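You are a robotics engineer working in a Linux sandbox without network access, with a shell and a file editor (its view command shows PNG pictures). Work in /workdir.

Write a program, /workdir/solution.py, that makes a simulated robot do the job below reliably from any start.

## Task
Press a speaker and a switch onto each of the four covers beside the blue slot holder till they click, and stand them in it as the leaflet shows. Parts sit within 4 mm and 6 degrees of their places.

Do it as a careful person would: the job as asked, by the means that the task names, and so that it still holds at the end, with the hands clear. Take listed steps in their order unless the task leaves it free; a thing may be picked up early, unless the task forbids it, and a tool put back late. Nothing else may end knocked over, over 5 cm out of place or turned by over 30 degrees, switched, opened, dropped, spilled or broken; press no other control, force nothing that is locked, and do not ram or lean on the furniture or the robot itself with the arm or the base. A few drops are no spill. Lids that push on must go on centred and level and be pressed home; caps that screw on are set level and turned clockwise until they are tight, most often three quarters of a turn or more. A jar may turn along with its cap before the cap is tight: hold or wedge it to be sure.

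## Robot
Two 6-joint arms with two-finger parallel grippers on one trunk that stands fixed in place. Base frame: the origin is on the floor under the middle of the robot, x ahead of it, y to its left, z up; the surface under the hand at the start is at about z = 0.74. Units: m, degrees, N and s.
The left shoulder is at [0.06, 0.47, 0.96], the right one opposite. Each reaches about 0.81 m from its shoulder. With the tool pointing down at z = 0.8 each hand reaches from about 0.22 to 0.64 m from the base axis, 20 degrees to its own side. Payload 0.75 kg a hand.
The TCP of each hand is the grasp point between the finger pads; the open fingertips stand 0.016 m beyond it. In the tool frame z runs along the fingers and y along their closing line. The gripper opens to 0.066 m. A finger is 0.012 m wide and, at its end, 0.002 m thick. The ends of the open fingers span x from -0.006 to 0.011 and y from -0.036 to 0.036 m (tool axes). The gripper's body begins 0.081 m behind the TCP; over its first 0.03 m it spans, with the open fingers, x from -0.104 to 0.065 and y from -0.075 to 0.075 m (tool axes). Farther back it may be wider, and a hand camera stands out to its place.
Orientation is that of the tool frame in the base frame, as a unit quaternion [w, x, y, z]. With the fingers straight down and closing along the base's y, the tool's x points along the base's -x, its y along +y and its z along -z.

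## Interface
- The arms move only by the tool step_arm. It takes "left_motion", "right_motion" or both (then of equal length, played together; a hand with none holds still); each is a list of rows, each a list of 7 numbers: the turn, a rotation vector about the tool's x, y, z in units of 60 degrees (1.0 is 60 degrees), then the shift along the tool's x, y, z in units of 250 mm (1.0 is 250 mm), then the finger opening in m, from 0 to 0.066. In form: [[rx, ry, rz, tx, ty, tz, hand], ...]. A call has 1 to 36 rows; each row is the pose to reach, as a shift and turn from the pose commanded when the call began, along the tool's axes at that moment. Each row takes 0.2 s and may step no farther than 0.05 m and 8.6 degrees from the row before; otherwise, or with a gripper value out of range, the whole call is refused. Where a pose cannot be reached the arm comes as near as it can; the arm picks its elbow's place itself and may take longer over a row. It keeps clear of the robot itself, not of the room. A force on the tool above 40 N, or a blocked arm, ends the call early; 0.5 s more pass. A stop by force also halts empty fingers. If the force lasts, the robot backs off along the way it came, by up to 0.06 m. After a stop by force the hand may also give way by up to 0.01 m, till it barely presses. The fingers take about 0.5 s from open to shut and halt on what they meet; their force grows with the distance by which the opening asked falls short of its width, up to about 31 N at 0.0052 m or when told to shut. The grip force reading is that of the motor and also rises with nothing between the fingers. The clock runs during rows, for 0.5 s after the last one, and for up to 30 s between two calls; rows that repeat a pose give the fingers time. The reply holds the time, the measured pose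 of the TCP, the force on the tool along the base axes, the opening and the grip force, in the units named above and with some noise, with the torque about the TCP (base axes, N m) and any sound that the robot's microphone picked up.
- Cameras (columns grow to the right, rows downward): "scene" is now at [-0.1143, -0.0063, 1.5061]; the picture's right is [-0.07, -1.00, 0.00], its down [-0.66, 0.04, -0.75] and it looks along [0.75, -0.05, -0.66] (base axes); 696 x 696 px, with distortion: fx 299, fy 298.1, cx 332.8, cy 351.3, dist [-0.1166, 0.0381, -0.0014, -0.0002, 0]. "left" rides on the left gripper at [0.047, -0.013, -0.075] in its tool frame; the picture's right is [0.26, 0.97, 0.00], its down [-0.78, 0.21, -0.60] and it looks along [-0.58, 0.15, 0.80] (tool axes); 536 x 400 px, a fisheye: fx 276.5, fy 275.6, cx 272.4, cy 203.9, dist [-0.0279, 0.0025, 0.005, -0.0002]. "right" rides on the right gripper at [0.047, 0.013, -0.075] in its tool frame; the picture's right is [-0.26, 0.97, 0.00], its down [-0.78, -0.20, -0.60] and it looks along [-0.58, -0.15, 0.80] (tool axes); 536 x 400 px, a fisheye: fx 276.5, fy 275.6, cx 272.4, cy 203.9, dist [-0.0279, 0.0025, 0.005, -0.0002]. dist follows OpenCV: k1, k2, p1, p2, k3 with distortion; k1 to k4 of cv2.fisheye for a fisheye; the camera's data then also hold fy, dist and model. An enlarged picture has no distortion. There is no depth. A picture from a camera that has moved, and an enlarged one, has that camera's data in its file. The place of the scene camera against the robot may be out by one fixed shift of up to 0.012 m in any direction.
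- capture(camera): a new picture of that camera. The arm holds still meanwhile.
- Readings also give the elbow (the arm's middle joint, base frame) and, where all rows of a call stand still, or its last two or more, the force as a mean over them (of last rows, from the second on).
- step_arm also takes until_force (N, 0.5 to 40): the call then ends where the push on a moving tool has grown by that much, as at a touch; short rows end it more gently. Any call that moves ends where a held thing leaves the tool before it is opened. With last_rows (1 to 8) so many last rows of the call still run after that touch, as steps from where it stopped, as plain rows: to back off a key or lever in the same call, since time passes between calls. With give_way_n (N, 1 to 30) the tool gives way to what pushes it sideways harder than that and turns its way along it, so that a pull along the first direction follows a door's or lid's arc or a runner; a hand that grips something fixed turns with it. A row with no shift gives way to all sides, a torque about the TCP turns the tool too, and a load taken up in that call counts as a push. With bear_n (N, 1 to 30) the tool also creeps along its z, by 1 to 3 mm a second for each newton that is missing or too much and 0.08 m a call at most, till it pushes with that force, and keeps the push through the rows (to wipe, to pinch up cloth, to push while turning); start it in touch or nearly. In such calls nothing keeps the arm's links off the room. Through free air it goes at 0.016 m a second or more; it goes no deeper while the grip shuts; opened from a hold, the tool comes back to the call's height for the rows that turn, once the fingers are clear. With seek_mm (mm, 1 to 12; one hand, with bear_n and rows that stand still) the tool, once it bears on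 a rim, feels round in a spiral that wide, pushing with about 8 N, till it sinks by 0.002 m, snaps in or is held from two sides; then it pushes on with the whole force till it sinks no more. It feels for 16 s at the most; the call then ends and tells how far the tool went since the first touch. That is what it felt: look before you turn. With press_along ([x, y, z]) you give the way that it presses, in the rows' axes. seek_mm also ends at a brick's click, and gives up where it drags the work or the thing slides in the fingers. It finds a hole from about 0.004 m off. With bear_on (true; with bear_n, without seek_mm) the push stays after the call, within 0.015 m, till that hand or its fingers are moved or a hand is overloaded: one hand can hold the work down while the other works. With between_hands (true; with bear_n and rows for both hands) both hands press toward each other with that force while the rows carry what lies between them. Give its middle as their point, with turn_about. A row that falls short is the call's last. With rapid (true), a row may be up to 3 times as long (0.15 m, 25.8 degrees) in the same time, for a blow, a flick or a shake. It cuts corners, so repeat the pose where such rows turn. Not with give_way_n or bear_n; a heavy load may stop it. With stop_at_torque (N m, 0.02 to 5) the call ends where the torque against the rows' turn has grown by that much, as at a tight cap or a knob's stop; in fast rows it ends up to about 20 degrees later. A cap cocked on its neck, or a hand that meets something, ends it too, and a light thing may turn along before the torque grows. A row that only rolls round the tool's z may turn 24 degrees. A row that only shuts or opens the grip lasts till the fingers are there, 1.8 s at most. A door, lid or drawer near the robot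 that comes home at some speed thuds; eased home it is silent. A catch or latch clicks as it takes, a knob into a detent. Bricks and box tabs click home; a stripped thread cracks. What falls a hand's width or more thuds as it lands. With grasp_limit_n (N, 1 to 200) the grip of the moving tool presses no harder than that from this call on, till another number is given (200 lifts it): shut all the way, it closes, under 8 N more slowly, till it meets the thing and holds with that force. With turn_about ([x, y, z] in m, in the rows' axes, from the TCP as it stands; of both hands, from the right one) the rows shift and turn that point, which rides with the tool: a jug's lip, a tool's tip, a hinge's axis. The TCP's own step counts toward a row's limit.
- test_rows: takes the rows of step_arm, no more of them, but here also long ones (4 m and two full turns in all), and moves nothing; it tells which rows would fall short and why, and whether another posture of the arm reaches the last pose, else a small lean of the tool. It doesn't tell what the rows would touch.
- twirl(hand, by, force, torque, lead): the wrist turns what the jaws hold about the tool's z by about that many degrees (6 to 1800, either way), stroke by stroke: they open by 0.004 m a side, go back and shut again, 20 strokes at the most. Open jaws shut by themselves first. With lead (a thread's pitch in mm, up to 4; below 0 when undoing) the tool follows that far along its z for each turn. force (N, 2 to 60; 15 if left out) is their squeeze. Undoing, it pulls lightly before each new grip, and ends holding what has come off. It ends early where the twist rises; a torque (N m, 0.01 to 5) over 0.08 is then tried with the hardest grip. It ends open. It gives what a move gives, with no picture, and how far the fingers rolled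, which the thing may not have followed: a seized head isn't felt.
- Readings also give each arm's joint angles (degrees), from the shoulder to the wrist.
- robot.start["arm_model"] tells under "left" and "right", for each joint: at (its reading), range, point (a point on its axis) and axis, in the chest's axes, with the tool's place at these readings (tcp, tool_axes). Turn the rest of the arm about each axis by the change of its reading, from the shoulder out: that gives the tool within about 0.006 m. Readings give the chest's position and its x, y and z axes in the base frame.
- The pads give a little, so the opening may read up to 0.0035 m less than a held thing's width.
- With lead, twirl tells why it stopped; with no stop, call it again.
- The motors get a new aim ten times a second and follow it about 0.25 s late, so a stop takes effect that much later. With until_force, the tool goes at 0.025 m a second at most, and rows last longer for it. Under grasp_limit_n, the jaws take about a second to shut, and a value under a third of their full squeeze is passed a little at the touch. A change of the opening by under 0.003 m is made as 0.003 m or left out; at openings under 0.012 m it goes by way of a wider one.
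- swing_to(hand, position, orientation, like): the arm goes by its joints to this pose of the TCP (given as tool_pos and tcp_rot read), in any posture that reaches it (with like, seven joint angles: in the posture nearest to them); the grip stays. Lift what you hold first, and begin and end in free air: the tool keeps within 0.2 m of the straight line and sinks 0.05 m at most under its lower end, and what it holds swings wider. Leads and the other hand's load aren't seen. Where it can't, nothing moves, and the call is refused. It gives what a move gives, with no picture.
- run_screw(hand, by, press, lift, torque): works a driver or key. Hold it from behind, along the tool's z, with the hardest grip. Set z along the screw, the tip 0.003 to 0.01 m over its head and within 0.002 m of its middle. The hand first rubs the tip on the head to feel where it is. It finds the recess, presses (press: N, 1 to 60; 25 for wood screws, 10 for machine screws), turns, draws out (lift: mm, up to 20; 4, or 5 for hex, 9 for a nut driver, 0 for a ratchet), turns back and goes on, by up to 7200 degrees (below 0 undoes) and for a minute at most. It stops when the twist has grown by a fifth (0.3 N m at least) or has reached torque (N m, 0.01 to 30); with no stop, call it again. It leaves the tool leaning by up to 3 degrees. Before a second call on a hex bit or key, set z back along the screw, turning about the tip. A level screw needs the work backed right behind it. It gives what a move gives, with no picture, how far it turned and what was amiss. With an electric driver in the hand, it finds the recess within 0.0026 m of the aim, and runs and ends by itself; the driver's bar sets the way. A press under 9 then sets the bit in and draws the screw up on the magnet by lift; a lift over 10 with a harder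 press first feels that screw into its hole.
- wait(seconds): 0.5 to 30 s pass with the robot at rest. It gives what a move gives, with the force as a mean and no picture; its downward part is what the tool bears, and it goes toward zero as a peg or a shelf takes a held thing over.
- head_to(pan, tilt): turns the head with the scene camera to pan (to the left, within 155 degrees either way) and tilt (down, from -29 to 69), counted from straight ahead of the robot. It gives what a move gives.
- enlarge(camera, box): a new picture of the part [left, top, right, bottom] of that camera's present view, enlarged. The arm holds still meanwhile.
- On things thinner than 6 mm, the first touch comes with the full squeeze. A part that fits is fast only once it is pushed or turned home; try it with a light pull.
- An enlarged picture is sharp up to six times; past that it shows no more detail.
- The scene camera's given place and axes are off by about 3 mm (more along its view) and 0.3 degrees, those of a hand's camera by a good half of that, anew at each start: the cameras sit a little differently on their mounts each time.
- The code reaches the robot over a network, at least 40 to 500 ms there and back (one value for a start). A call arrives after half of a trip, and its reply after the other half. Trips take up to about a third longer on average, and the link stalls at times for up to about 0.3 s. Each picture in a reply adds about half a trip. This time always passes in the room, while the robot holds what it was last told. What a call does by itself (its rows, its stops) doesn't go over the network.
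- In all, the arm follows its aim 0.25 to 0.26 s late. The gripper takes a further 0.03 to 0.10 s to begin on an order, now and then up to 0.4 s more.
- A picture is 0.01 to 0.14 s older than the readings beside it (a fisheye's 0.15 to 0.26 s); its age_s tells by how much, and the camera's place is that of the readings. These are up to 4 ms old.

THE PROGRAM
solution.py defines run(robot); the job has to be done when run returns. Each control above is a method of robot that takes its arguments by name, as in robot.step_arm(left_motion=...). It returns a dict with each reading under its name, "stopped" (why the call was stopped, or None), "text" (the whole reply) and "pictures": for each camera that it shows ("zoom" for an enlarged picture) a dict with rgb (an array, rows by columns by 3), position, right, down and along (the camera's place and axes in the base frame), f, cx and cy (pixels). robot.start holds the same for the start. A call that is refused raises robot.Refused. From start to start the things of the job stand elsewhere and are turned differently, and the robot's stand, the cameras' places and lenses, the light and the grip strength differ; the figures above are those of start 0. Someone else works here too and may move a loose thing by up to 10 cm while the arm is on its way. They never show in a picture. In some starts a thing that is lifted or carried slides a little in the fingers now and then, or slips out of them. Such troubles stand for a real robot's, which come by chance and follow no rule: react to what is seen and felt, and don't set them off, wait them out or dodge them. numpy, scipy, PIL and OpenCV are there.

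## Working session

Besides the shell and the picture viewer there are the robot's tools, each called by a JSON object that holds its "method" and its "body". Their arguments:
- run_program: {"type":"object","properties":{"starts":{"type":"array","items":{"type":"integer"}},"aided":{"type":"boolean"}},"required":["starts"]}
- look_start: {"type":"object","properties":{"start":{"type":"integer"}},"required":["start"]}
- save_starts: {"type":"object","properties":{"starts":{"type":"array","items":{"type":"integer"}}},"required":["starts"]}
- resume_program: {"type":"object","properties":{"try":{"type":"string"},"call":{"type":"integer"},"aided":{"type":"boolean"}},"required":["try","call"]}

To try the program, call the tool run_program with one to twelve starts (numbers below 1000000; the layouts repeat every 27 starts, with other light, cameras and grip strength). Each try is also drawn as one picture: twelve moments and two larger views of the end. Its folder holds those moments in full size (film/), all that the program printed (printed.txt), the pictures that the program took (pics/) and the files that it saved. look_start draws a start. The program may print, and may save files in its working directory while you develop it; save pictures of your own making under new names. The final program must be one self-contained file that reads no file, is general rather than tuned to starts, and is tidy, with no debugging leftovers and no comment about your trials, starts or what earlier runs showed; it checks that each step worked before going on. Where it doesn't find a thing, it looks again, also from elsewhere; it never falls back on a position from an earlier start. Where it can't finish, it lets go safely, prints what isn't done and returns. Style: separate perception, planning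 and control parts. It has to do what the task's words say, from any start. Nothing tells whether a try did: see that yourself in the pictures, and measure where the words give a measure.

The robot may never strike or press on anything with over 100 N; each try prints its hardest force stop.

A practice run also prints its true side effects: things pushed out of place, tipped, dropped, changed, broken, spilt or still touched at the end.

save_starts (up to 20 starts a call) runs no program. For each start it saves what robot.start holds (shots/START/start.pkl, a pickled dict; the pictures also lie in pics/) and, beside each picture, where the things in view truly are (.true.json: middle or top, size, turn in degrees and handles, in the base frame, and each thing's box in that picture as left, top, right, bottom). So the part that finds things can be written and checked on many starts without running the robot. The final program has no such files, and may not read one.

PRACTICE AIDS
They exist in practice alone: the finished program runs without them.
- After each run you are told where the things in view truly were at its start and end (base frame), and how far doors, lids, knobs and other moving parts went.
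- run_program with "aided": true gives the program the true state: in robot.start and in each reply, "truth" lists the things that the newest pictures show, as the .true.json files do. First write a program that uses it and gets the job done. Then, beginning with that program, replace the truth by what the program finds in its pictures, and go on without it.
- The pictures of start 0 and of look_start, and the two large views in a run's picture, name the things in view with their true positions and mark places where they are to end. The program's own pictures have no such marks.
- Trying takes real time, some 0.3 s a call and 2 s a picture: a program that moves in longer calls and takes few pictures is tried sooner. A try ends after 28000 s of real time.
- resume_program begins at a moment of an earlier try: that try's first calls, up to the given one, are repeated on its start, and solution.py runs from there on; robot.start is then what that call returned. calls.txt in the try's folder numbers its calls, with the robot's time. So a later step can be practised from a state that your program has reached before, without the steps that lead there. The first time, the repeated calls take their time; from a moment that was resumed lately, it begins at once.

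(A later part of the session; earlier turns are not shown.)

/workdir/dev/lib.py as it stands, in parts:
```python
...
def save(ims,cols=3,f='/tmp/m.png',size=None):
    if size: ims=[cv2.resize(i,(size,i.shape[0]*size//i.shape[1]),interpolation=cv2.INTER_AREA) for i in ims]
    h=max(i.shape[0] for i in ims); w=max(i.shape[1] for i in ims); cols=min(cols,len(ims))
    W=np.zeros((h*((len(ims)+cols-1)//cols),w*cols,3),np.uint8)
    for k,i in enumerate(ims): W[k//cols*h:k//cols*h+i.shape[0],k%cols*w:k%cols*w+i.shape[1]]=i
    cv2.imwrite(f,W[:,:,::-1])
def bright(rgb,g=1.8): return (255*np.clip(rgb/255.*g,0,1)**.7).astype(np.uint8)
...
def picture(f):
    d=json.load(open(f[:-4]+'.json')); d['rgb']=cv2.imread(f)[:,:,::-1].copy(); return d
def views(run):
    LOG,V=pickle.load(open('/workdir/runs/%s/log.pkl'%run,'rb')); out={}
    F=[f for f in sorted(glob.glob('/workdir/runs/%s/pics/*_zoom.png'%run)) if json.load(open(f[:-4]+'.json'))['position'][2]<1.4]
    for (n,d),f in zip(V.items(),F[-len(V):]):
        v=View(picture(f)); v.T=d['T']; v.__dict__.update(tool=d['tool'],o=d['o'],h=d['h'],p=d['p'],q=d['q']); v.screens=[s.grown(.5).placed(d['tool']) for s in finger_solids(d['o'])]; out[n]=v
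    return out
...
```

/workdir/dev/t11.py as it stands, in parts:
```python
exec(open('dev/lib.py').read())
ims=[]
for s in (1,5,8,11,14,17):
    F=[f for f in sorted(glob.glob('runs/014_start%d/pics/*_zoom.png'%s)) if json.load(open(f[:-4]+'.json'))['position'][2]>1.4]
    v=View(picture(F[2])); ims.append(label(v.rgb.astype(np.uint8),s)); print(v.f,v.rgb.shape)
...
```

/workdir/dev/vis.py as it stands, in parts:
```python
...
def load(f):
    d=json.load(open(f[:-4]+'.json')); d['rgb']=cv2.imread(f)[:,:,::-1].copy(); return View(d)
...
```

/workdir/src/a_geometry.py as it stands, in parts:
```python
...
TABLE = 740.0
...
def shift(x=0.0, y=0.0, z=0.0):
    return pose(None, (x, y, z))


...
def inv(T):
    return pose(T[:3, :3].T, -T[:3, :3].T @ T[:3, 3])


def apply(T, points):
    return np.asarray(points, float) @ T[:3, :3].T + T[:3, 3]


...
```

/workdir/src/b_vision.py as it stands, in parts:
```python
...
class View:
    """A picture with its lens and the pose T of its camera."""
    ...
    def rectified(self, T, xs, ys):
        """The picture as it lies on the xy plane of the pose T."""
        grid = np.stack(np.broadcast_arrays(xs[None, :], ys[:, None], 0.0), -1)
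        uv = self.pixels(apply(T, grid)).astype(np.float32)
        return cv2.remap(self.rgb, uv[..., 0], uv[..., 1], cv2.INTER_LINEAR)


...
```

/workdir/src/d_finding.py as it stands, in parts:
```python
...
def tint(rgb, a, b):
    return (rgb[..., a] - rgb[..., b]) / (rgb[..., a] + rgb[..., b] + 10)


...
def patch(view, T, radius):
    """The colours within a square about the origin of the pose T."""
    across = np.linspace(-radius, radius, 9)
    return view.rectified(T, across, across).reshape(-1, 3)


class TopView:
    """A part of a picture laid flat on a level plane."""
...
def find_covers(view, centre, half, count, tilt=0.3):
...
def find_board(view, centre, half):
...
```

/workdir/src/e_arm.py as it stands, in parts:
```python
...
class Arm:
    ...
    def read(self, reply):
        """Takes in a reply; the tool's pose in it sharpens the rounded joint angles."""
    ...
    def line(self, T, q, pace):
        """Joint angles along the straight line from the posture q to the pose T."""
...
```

View /tmp/m.png

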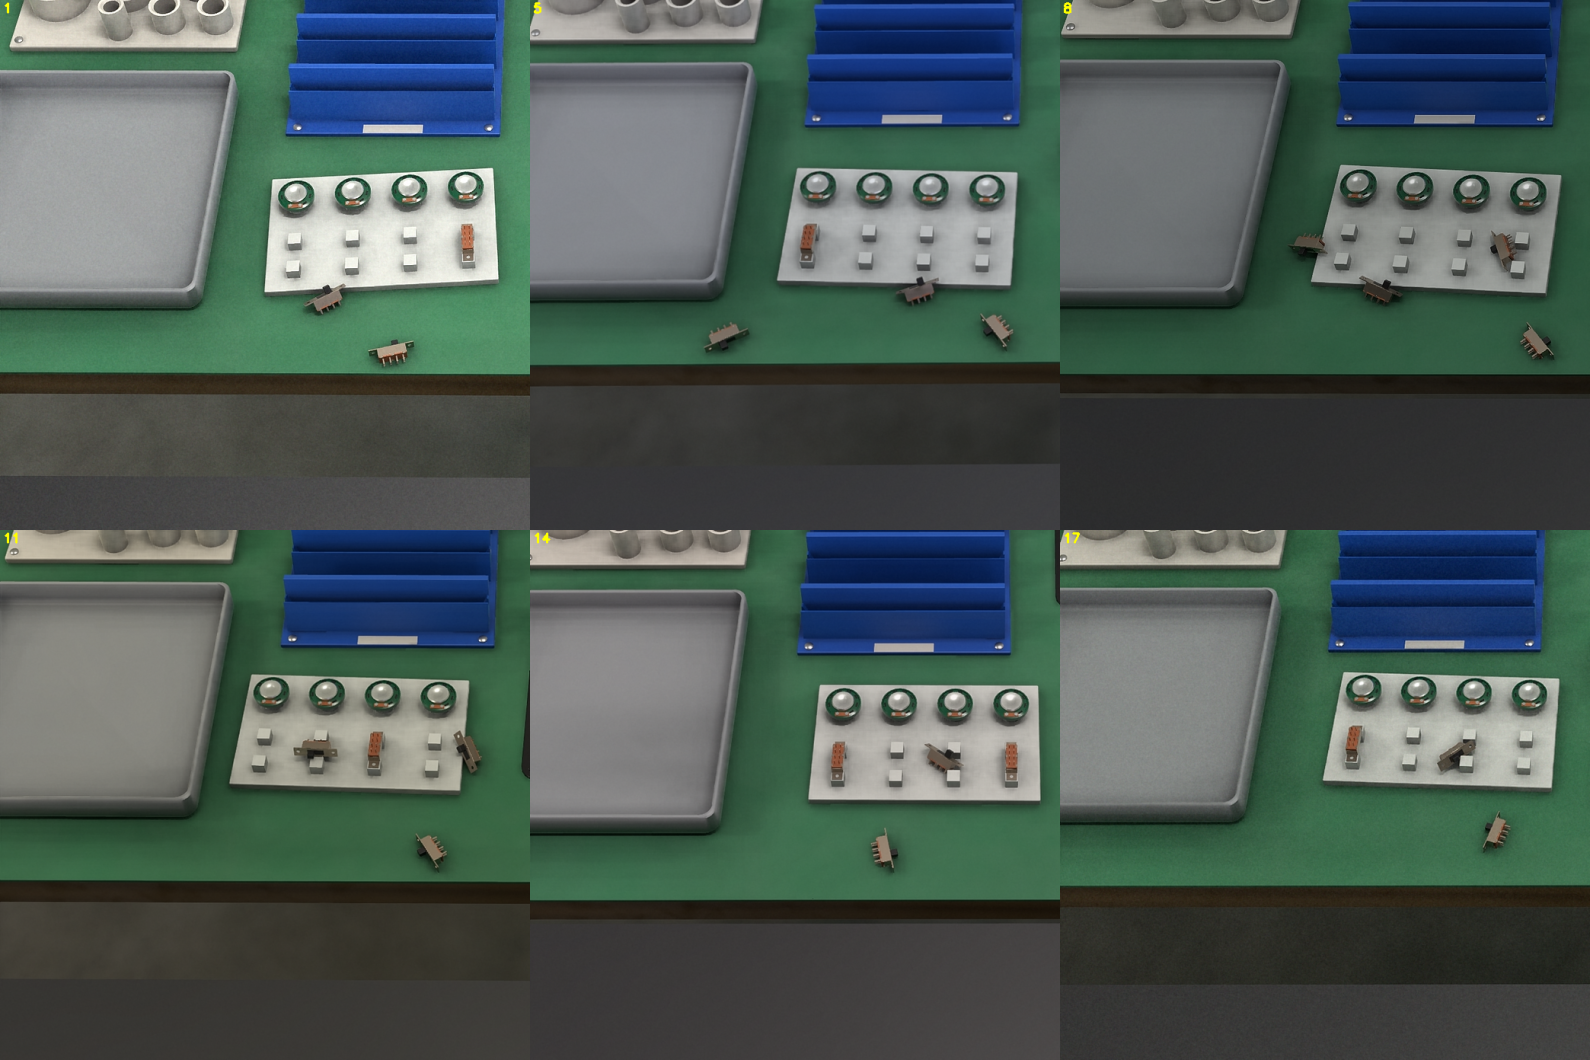

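```bash
cd /workdir && cat > dev/t12.py <<'EOF'
exec(open('dev/lib.py').read())
ims=[]
for s in (1,5,8,11,14,17,19):
    F=[f for f in sorted(glob.glob('runs/014_start%d/pics/*_zoom.png'%s)) if json.load(open(f[:-4]+'.json'))['position'][2]>1.4]
    v=View(picture(F[2])); b=find_board(v,(370,130),200); white=np.percentile(np.concatenate([patch(v,b.T@shift(x,-10,6),10) for x in(-36,0,36)]),70,axis=0); print(white)
    top=TopView(v,b.T[:3,3]-(30,0,0),130,TABLE+8,.7); rgb=cv2.GaussianBlur(top.rgb,(0,0),1)/white*200
    w=np.minimum(tint(rgb,0,2)/1.5,tint(rgb,0,1))
    ims+=[np.dstack([np.clip(w*2000,0,255),np.clip(rgb.mean(2)*.6,0,255),np.clip(rgb.mean(2)*.6,0,255)]).astype(np.uint8)]
    if s==8: ims.append(np.clip(rgb,0,255).astype(np.uint8))
save(ims,4)
EOF
python3 dev/t12.py
```

```text
[233.35 235.23 225.84]
[174.11 176.82 177.11]
[142.84 146.   141.84]
[175.22 173.59 159.04]
[181.93 178.87 172.27]
[188.3  191.09 181.03]
[188.36 188.96 180.37]
```

View /tmp/m.png

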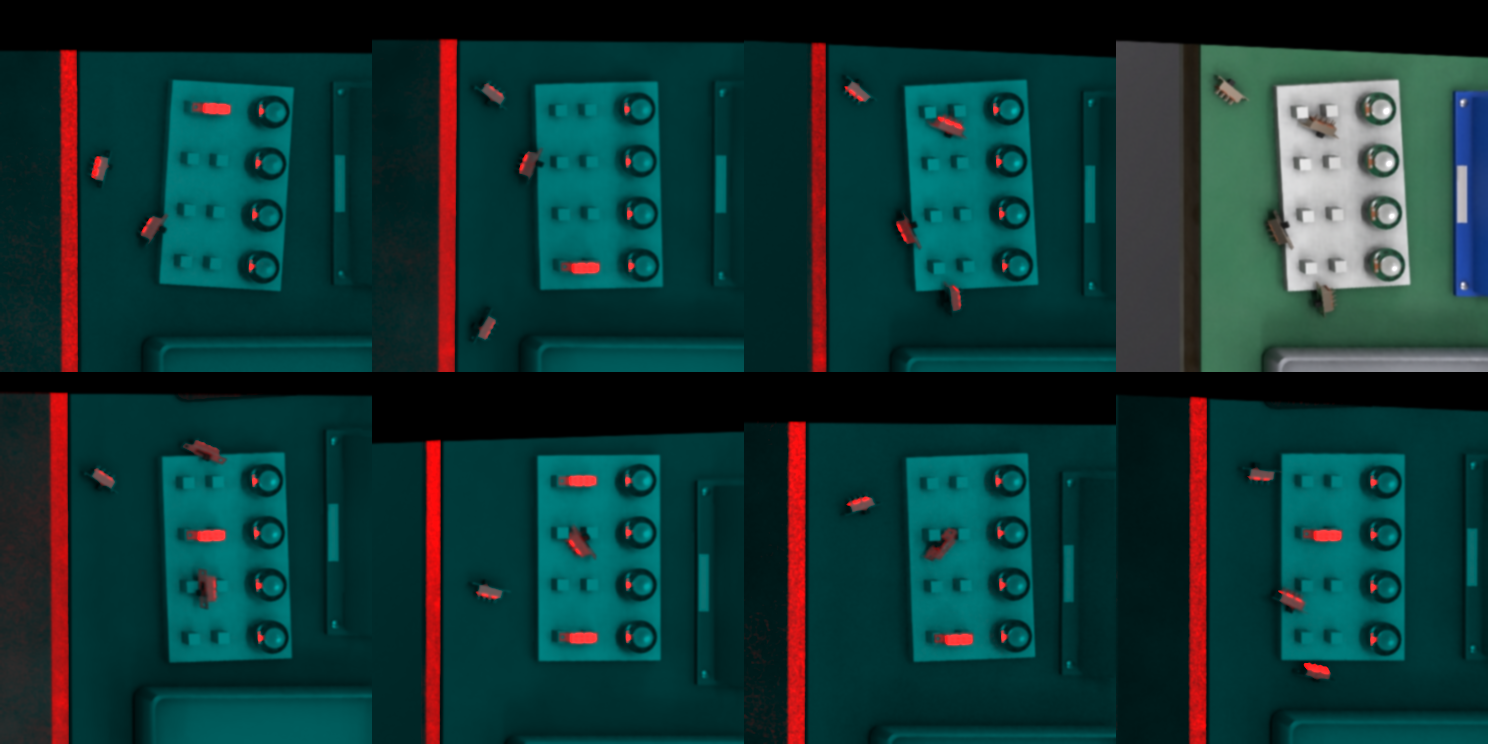

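```bash
cd /workdir && cat > dev/t13.py <<'EOF'
exec(open('dev/lib.py').read())
V=views('013_start27'); n=[k for k,v in V.items() if v.h=='right'][0]; v=V[n]; print(n)
f=find_covers(v,v.p,150,2,tilt=4); f=min(f,key=lambda f:np.linalg.norm(f.T[:2,3]-v.p[:2]))
xs=np.arange(-80,80,.25); im=bright(v.rectified(f.T@shift(z=2),xs,xs[::-1]),4)
for a in range(-60,61,20):
    cv2.line(im,(int((a+80)*4),0),(int((a+80)*4),8),(255,255,0)); cv2.line(im,(0,int((80-a)*4)),(8,int((80-a)*4)),(255,255,0))
print(apply(inv(f.T),v.eye)); save([im],1)
print(json.load(open('shots/0/pics/000_scene.true.json'))['things'][-1])
for s in range(20):
    th=json.load(open('shots/%d/pics/000_scene.true.json'%s))['things']
    g=lambda n:[(1000*np.array(t['centre'][:2]),t) for t in th if n in t['name']]
    print(s,'tray',[p for p,t in g('tray')],'board',[p for p,t in g('parts board')],'covers',*['(%d %d %d)'%(*p,t['yaw'] if 'yaw' in t else t.get('turn',0)) for p,t in g('cover')],'sw',*['(%d %d)'%tuple(p) for p,t in g('switch')])
EOF
python3 dev/t13.py | sed 's/array//g'
```

```text
7Traceback (most recent call last):
  File "/workdir/dev/t13.py", line 3, in <module>
    f=find_covers(v,v.p,150,2,tilt=4); f=min(f,key=lambda f:np.linalg.norm(f.T[:2,3]-v.p[:2]))
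                                         ~~~^^^^^^^^^^^^^^^^^^^^^^^^^^^^^^^^^^^^^^^^^^^^^^^^^^
ValueError: min() iterable argument is empty
```

View /tmp/m.png

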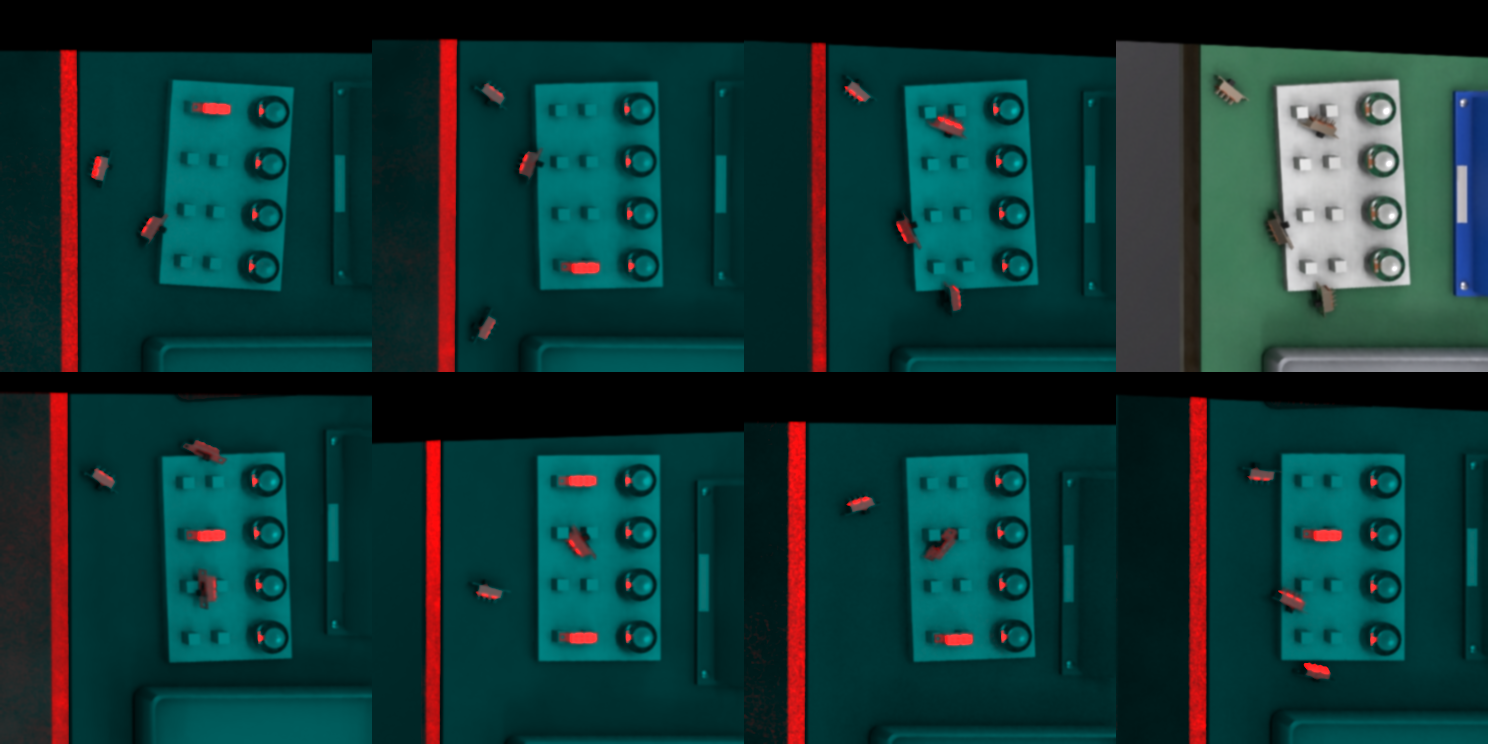

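```bash
cd /workdir && wc -l src/*.py dev/*.py && cat src/a_geometry.py src/b_vision.py
```

```text
   157 src/a_geometry.py
   311 src/b_vision.py
   151 src/c_models.py
   189 src/d_finding.py
   241 src/e_arm.py
    57 src/f_calibration.py
    15 src/g_planning.py
    64 src/h_task.py
    11 dev/a1.py
     5 dev/a2.py
     9 dev/a3.py
    10 dev/a4.py
     6 dev/a5.py
    33 dev/arm.py
    33 dev/base.py
    54 dev/cal1.py
    28 dev/cal2.py
    42 dev/cal3.py
    49 dev/cal4.py
    35 dev/ctl0.py
    27 dev/e1.py
    15 dev/e2.py
    32 dev/e3.py
    38 dev/e4.py
    45 dev/e5.py
     8 dev/g1.py
    10 dev/g2.py
     9 dev/g3.py
    10 dev/g4.py
    32 dev/g5.py
     5 dev/g6.py
    11 dev/g7.py
    35 dev/geo.py
    53 dev/harness.py
    35 dev/kin.py
    36 dev/lib.py
    45 dev/m1.py
    13 dev/mont.py
     3 dev/show.py
     2 dev/t10.py
     6 dev/t11.py
    10 dev/t12.py
    12 dev/t13.py
    16 dev/t2.py
     9 dev/t3.py
     5 dev/t4.py
    12 dev/t5.py
     9 dev/t6.py
    31 dev/t7.py
    15 dev/t8.py
    21 dev/t9.py
    13 dev/t_survey.py
    22 dev/tv.py
    79 dev/vis.py
    45 dev/x1.py
    13 dev/x10.py
    15 dev/x11.py
     6 dev/x12.py
    14 dev/x13.py
    13 dev/x14.py
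    12 dev/x15.py
    18 dev/x16.py
    22 dev/x17.py
     5 dev/x18.py
    33 dev/x2.py
     8 dev/x3.py
     8 dev/x4.py
    31 dev/x5.py
    31 dev/x6.py
    14 dev/x7.py
    18 dev/x8.py
    11 dev/x9.py
  2541 total
"""Fits a speaker and a switch to each of four covers and stands the covers in the slot holder."""
import itertools

import cv2
import numpy as np
from numpy.lib.stride_tricks import sliding_window_view
from scipy.ndimage import gaussian_filter1d, map_coordinates
from scipy.optimize import least_squares
from scipy.sparse import csr_matrix

# ======================================================================================
# Geometry. Lengths are in mm and angles in degrees; a pose is a 4 x 4 matrix.
# ======================================================================================

TABLE = 740.0
SIDES = ("left", "right")


def rot(vector):
    return cv2.Rodrigues(np.radians(np.asarray(vector, float)))[0]


def rotvec(R):
    R = R[:3, :3]
    w = np.array([R[2, 1] - R[1, 2], R[0, 2] - R[2, 0], R[1, 0] - R[0, 1]]) / 2
    s, c = np.linalg.norm(w), (np.trace(R) - 1) / 2
    if c < -0.99:
        return np.degrees(cv2.Rodrigues(np.ascontiguousarray(R))[0].ravel())
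    return np.degrees(w * (np.arctan2(s, c) / s if s > 1e-12 else 1.0))


def pose(R=None, p=(0, 0, 0)):
    T = np.eye(4)
    if R is not None:
        T[:3, :3] = R[:3, :3]
    T[:3, 3] = p
    return T


def shift(x=0.0, y=0.0, z=0.0):
    return pose(None, (x, y, z))


def turn(x=0.0, y=0.0, z=0.0):
    return pose(rot((x, y, z)))


def step(x):
    return pose(rot(x[3:6]), x[:3])


def unstep(T):
    return np.r_[T[:3, 3], rotvec(T)]


def inv(T):
    return pose(T[:3, :3].T, -T[:3, :3].T @ T[:3, 3])


def apply(T, points):
    return np.asarray(points, float) @ T[:3, :3].T + T[:3, 3]


def blend(A, B, t):
    return pose(A[:3, :3] @ rot(t * rotvec(inv(A) @ B)), (1 - t) * A[:3, 3] + t * B[:3, 3])


def gap(A, B):
    """Distance and angle between two poses."""
    return np.linalg.norm(A[:3, 3] - B[:3, 3]), np.linalg.norm(rotvec(inv(A) @ B))


def unit(v):
    return v / (np.linalg.norm(v, axis=-1, keepdims=True) + 1e-12)


def square_up(M):
    u, _, vt = np.linalg.svd(np.asarray(M, float))
    return u @ vt


def flat(x, y, yaw, z=TABLE):
    return shift(x, y, z) @ turn(z=yaw)


def yaw_of(T):
    return np.degrees(np.arctan2(T[1, 0], T[0, 0]))


def wrap(angle):
    return (angle + 180.0) % 360.0 - 180.0


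def from_quaternion(q):
    q = unit(np.asarray(q, float))
    return rot(unit(q[1:]) * 2 * np.degrees(np.arctan2(np.linalg.norm(q[1:]), q[0])))


def to_quaternion(T):
    v = np.radians(rotvec(T))
    half = np.linalg.norm(v) / 2
    return [float(np.cos(half))] + [float(a) for a in unit(v) * np.sin(half)]


DOWN = turn(y=180)


def aim(p, yaw=0.0, lean=0.0):
    """Tool pose at p, fingers down, turned by yaw and leaning so that the fingers point ahead."""
    return shift(*p) @ turn(z=yaw) @ turn(y=-lean) @ DOWN


class Chain:
    """Kinematics of one six-joint arm."""
    USED = [0, 1, 3, 4, 5, 6]

    def __init__(self, model, chest):
        chest = 1000 * np.asarray(chest, float)
        self.at = np.array(model["at"], float)[self.USED]
        self.limits = np.array(model["range"], float)[self.USED]
        self.points = 1000 * np.array(model["point"], float)[self.USED] + chest
        self.axes = unit(np.array(model["axis"], float)[self.USED])
        self.tool = pose(square_up(np.array(model["tool_axes"]).T), 1000 * np.array(model["tcp"]) + chest)

    def joints(self, q):
        """The tool's pose, and each joint's axis and a point on it."""
        T, axes, points = np.eye(4), [], []
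        for axis, point, angle in zip(self.axes, self.points, q - self.at):
            axes.append(T[:3, :3] @ axis)
            points.append(apply(T, point))
            R = rot(axis * angle)
            T = T @ pose(R, point - R @ point)
        return T @ self.tool, np.array(axes), np.array(points)

    def forward(self, q):
        return self.joints(q)[0]

    def jacobian(self, q):
        T, axes, points = self.joints(q)
        return T, np.vstack([np.radians(np.cross(axes, T[:3, 3] - points)).T, axes.T])

    def inverse(self, target, q):
        """Joint angles for a pose, nearest to q; None where it is out of reach."""
        q = np.array(q, float)
        for _ in range(40):
            T, J = self.jacobian(q)
            error = np.r_[target[:3, 3] - T[:3, 3], rotvec(target[:3, :3] @ T[:3, :3].T)]
            if np.abs(error).max() < 1e-3:
                return q
            change = np.linalg.solve(J.T @ J + 1e-4 * np.eye(6), J.T @ error)
            q += change * min(1.0, 20 / np.abs(change).max())
        return None

    def room(self, q):
        """Degrees left to the nearest joint limit."""
        return np.minimum(q - self.limits[:, 0], self.limits[:, 1] - q).min()


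# ======================================================================================
# Perception, part 1: cameras and the fitting of edge models to pictures.
# ======================================================================================

class View:
    """A picture with its lens and the pose T of its camera."""

    def __init__(self, data):
        self.rgb = np.asarray(data["rgb"], np.float32)[..., :3]
        self.f = np.array([data["f"], data.get("fy", data["f"])], float)
        self.c = np.array([data["cx"], data["cy"]], float) - 0.5
        self.lens = data.get("model")
        self.dist = np.array(data.get("dist", []), float)
        axes = square_up(np.array([data["right"], data["down"], data["along"]]).T)
        self.T = pose(axes, 1000 * np.array(data["position"], float))
        self.screens = []

    @property
    def eye(self):
        return self.T[:3, 3]

    def pixels(self, points):
        X = apply(inv(self.T), points)
        if self.lens == "fisheye":
            r = np.hypot(X[..., 0], X[..., 1]) + 1e-9
            t = np.arctan2(r, X[..., 2])
            xy = X[..., :2] * (t * np.polyval(np.r_[self.dist[::-1], 1], t * t) / r)[..., None]
        else:
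            xy = X[..., :2] / np.maximum(X[..., 2:], 0.1)
            if self.dist.any():
                k1, k2, p1, p2, k3 = self.dist
                x, y = xy[..., 0], xy[..., 1]
                r2 = x * x + y * y
                g = 1 + r2 * (k1 + r2 * (k2 + r2 * k3))
                xy = np.stack([x * g + 2 * p1 * x * y + p2 * (r2 + 2 * x * x),
                               y * g + p1 * (r2 + 2 * y * y) + 2 * p2 * x * y], -1)
        return xy * self.f + self.c

    def rays(self, pixels):
        """Directions through the pixels of a picture without distortion."""
        xy = (np.asarray(pixels, float) - self.c) / self.f
        return unit(np.concatenate([xy, np.ones_like(xy[..., :1])], -1)) @ self.T[:3, :3].T

    def on_level(self, pixels, z):
        rays = self.rays(pixels)
        return self.eye + rays * (z - self.eye[2]) / rays[..., 2:]

    def shows(self, points, border=3):
        """Which points lie in the picture with none of the screens before them."""
        uv = self.pixels(points)
        seen = ((uv > border) & (uv < np.array(self.rgb.shape[1::-1]) - 1 - border)).all(-1)
        seen &= apply(inv(self.T), points)[..., 2] > 5
        for screen in self.screens:
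            seen &= ~screen.hides(self.eye, points)
        return seen

    def colours(self, pixels):
        return np.stack([sample(self.rgb[..., k], pixels) for k in range(3)], -1)

    def rectified(self, T, xs, ys):
        """The picture as it lies on the xy plane of the pose T."""
        grid = np.stack(np.broadcast_arrays(xs[None, :], ys[:, None], 0.0), -1)
        uv = self.pixels(apply(T, grid)).astype(np.float32)
        return cv2.remap(self.rgb, uv[..., 0], uv[..., 1], cv2.INTER_LINEAR)


def sample(image, pixels):
    return map_coordinates(image, [pixels[..., 1], pixels[..., 0]], order=1, mode="nearest")


class Solid:
    """A convex body: all points with normals . point <= offsets."""

    def __init__(self, normals, offsets):
        self.normals, self.offsets = np.asarray(normals, float), np.asarray(offsets, float)

    @staticmethod
    def box(low, high):
        return Solid(np.vstack([np.eye(3), -np.eye(3)]), np.r_[high, -np.asarray(low, float)])

    @staticmethod
    def disc(centre, radius, z0, z1):
        normals = circle((0, 0, 0), 1.0, 16)[0]
        return Solid(np.vstack([normals, [0, 0, 1], [0, 0, -1]]), np.r_[normals[:, :2] @ centre + radius, z1, -z0])

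    def placed(self, T):
        normals = self.normals @ T[:3, :3].T
        return Solid(normals, self.offsets + normals @ T[:3, 3])

    def grown(self, by):
        return Solid(self.normals, self.offsets + by * np.linalg.norm(self.normals, axis=1))

    def distance(self, points):
        return ((points @ self.normals.T - self.offsets) / np.linalg.norm(self.normals, axis=1)).max(-1)

    def span(self, eye, directions):
        """Where the rays enter and leave the body, in lengths of their directions."""
        speed = directions @ self.normals.T
        t = (self.offsets - self.normals @ eye) / np.where(np.abs(speed) < 1e-9, 1e-9, speed)
        return np.where(speed <= -1e-9, t, 0).max(-1), np.where(speed > -1e-9, t, 1e9).min(-1)

    def hides(self, eye, points):
        enter, leave = self.span(eye, points - eye)
        return enter < np.minimum(leave, 1)


def segment(a, b, spacing):
    a, b = np.asarray(a, float), np.asarray(b, float)
    n = max(1, round(np.linalg.norm(b - a) / spacing))
    return a + (b - a) * ((np.arange(n) + 0.5) / n)[:, None], np.tile(unit(b - a), (n, 1))


def circle(centre, radius, n, start=0.0, end=360.0):
    a = np.radians(start + (end - start) * (np.arange(n) + 0.5) / n)
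    return (centre + radius * np.c_[np.cos(a), np.sin(a), 0 * a],
            np.c_[-np.sin(a), np.cos(a), 0 * a] * np.sign(end - start))


def join(parts):
    return tuple(np.vstack(column) for column in zip(*parts))


def distinct(points, tangents, eye, spacing):
    """The edge points that neither run toward the eye nor fall on another edge as seen from there."""
    axes = facing(eye)[:3, :2] @ (1, 1j)
    at, along = points @ axes * np.linalg.norm(eye) / np.linalg.norm(points - eye, axis=1), tangents @ axes
    kept = np.flatnonzero(np.abs(along) > 0.3)
    at, length, along = at[kept], np.abs(along[kept]), along[kept] / np.abs(along[kept])
    apart = (at[None] - at[:, None]) / along[:, None]
    same = ((np.abs(apart.imag) < 0.3 * spacing) & (np.abs(apart.real) < 0.6 * spacing * length[:, None])
            & (np.abs((along[None] / along[:, None]).imag) < 0.5))
    kept = kept[~np.triu(same, 1).any(0)]
    return points[kept], tangents[kept]


def greenness(rgb):
    return rgb[..., 1:2] - rgb[..., 0:1]


def blueness(rgb):
    return 200 * (rgb[..., 2:3] - rgb[..., 1:2]) / (rgb[..., 2:3] + rgb[..., 1:2] + 10)


def brightness(rgb):
    return rgb.mean(-1, keepdims=True)


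def colour(rgb):
    return rgb / np.sqrt(3)


def find_edges(view, points, tangents, reach, offset, channel=colour, polarity=0, least=4.0):
    """Looks across each model edge for the strongest step in the picture.

    Polarity +1 asks for a rise toward the outside of an outline that runs anticlockwise.
    Gives the pixels found, the directions across the edges, and the steps (0 where none).
    """
    uv = view.pixels(points) + offset
    along = unit(view.pixels(points + 0.05 * tangents) + offset - uv)
    across = np.c_[-along[:, 1], along[:, 0]]
    steps = np.arange(-reach - 3, reach + 3.01, 0.5)
    lines = uv[:, None] + steps[:, None] * across[:, None]
    profile = channel(np.mean([view.colours(lines + s * along[:, None]) for s in (-1.3, 0, 1.3)], 0))
    slope = 2 * gaussian_filter1d(profile, 2, axis=1, order=1, mode="nearest")
    slope = polarity * slope[..., 0] if polarity else np.linalg.norm(slope, axis=-1)
    peaks = (slope[:, 6:-6] >= slope[:, 5:-7]) & (slope[:, 6:-6] >= slope[:, 7:-5])
    merit = np.sqrt(np.maximum(slope[:, 6:-6], 0)) * peaks * (1 - 0.6 * (steps[6:-6] / reach) ** 2)
    rows, best = np.arange(len(uv)), merit.argmax(1) + 6
    a, b, c = (slope[rows, best + k] for k in (-1, 0, 1))
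    found = steps[best] + 0.25 * np.clip((a - c) / np.minimum(a - 2 * b + c, -1e-9), -1, 1)
    return uv + found[:, None] * across, across, b * (merit.max(1) > 0) * (b > least)


def edge_directions(image, faint=3.0):
    """The direction across the edge at each pixel, as a complex number of twice the angle and of length 0 to 1."""
    gx, gy = (cv2.Sobel(np.float32(image), cv2.CV_32F, *d, scale=0.125) for d in ((1, 0), (0, 1)))
    doubled = np.atleast_3d((gx + 1j * gy) ** 2).sum(-1)
    return np.complex64(doubled / (np.abs(doubled) + faint ** 2))


class EdgeMap:
    """The directions of a view's edges, blurred to `grain` pixels, for sliding a model over them."""

    def __init__(self, view, grain, channel=colour):
        self.view, self.grain = view, max(1.0, grain)
        image = channel(cv2.GaussianBlur(view.rgb, (0, 0), 0.5 * self.grain))
        self.directions = edge_directions(cv2.resize(image, None, fx=1 / self.grain, fy=1 / self.grain))

    def slide(self, model, T, reach):
        """Shifts the pose across the line of sight by up to `reach` mm to where the model's edges agree best.

        Gives the agreement (1 at the most) and that pose.
        """
        view = self.view
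        points, tangents = join([group[:2] for group in model(apply(inv(T), view.eye))])
        points, tangents = apply(T, points), tangents @ T[:3, :3].T
        seen = view.shows(points)
        if seen.sum() < 10:
            return 0.0, T
        uv = view.pixels(points[seen])
        along = unit(view.pixels(points[seen] + 0.05 * tangents[seen]) - uv) @ (1, 1j)
        scale = view.f[0] / self.grain / apply(inv(view.T), T[:3, 3])[2]
        n = int(np.ceil(reach * scale))
        windows = sliding_window_view(np.pad(self.directions, n + 1), (2 * n + 1, 2 * n + 1))
        u, v = np.int32((uv + 0.5) / self.grain + 1).T
        scores = -np.tensordot(np.complex64(along.conj() ** 2), windows[v, u], 1).real / len(u)
        row, column = np.unravel_index(scores.argmax(), scores.shape)
        return float(scores.max()), shift(*view.T[:3, :2] @ (column - n, row - n) / scale) @ T


def facing(direction):
    """A turn that takes z to the direction."""
    z = unit(np.asarray(direction, float))
    x = unit(np.cross((0.01, 0.02, 1) if abs(z[2]) < 0.9 else (1, 0, 0), z))
    return pose(np.c_[x, np.cross(z, x), z])


class Templates:
    """The edges of a small model as seen from all sides, for finding it however it lies."""

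    def __init__(self, model, middle, radius, grain, sides=220, rolls=32):
        self.grain, self.half = grain, int(radius / grain) + 1
        self.poses, cells, values = [], [], []
        for k in range(sides):
            z, a = (2 * k + 1) / sides - 1, 2.39996 * k
            side = inv(facing((np.sqrt(1 - z * z) * np.cos(a), np.sqrt(1 - z * z) * np.sin(a), z))) @ shift(*-middle)
            points, tangents = join([group[:2] for group in model(apply(inv(side), (0, 0, -140)))])
            points, tangents = apply(side, points)[:, :2] @ (1, 1j), (tangents @ side[:3, :3].T)[:, :2] @ (1, 1j)
            weights = -(tangents.conj() / (np.abs(tangents) + 1e-6)) ** 2 * np.abs(tangents)
            weights /= np.abs(weights).sum() ** 0.6 * 100 ** 0.4
            for roll in np.arange(rolls) * 360 / rolls:
                spin = np.exp(1j * np.radians(roll))
                at = np.round(points * spin / grain) + self.half * (1 + 1j)
                self.poses.append(turn(z=roll) @ side)
                cells.append(np.int32(at.imag * (2 * self.half + 1) + at.real))
                values.append(np.complex64(weights / spin ** 2))
        self.matrix = csr_matrix((np.concatenate(values), np.concatenate(cells), np.cumsum([0, *map(len, cells)])),
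                                 (len(cells), (2 * self.half + 1) ** 2))

    def search(self, view, point, reach, count):
        """The likeliest poses whose middle lies within `reach` mm of the point, unlike one another."""
        n, plane = int(reach / self.grain), shift(*point) @ facing(point - view.eye)
        fine = np.arange(-3 * (n + self.half) - 1, 3 * (n + self.half) + 2) * self.grain / 3
        image = cv2.GaussianBlur(colour(view.rectified(plane, fine, fine)), (0, 0), 1.2)[1::3, 1::3]
        windows = sliding_window_view(edge_directions(image), (2 * n + 1, 2 * n + 1)).reshape(-1, (2 * n + 1) ** 2)
        scores = (self.matrix @ windows).real
        found = []
        for k in np.argsort(-scores.max(1))[:40 * count]:
            row, column = divmod(scores[k].argmax(), 2 * n + 1)
            T = plane @ shift(self.grain * (column - n), self.grain * (row - n)) @ self.poses[k]
            if len(found) < count and all(np.any(np.greater(gap(T, other), (3, 22))) for other in found):
                found.append(T)
        return found


class Matches:
    """Edges of a model at the pose T, matched to one view.

    A model is a function of the eye's place that gives groups of
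    (points, tangents, channel, polarity, least step), all in the model's frame.
    """

    def __init__(self, view, model, T, reach, offset):
        self.view, self.looked = view, 0
        found = [(np.zeros((0, 3)), np.zeros((0, 2)), np.zeros((0, 2)))]
        for points, tangents, *how in model(apply(inv(T), view.eye)):
            seen = view.shows(apply(T, points))
            if seen.any():
                pixels, across, steps = find_edges(view, apply(T, points[seen]), tangents[seen] @ T[:3, :3].T,
                                                   reach, offset, *how)
                found.append((points[seen][steps > 0], pixels[steps > 0], across[steps > 0]))
                self.looked += seen.sum()
        self.points, self.pixels, self.across = join(found)

    def errors(self, T, offset):
        return ((self.view.pixels(apply(T, self.points)) + offset - self.pixels) * self.across).sum(1)


class Fit:
    """The pose T that brings a model's edges onto those in the views.

    `slack` tells how far the pose may lie from the guess, in mm along and degrees about the model's
    axes; `reaches` are the widths of the searches, and `play` how far each view may be off, in pixels.
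    """

    def __init__(self, views, model, guess, slack, reaches, play=0.0):
        slack = np.asarray(slack, float)
        x = np.zeros(6 + 2 * len(views))
        for reach in reaches:
            offsets = play * x[6:].reshape(-1, 2)
            self.matches = [Matches(view, model, guess @ step(x[:6] * slack), reach, offset)
                            for view, offset in zip(views, offsets)]

            def errors(x):
                T = guess @ step(x[:6] * slack)
                return np.concatenate([m.errors(T, play * own) for m, own in zip(self.matches, x[6:].reshape(-1, 2))])

            scale = max(0.3, reach / 5)
            for _ in range(4):
                e = errors(x)
                J = np.stack([(errors(x + 1e-3 * d) - e) * 1e3 for d in np.eye(len(x))], 1)
                weights = 1 / (scale ** 2 + e ** 2) / 4
                normal = J.T @ (J * weights[:, None]) + np.eye(len(x))
                x = x - np.linalg.solve(normal, J.T @ (e * weights) + x)
        self.T, self.offsets = guess @ step(x[:6] * slack), play * x[6:].reshape(-1, 2)
        self.hits = int((np.abs(errors(x)) < 0.7).sum())
        self.share = self.hits / max(1, sum(m.looked for m in self.matches))
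        self.covariance = np.linalg.inv(normal)[:6, :6] * np.outer(slack, slack)
```

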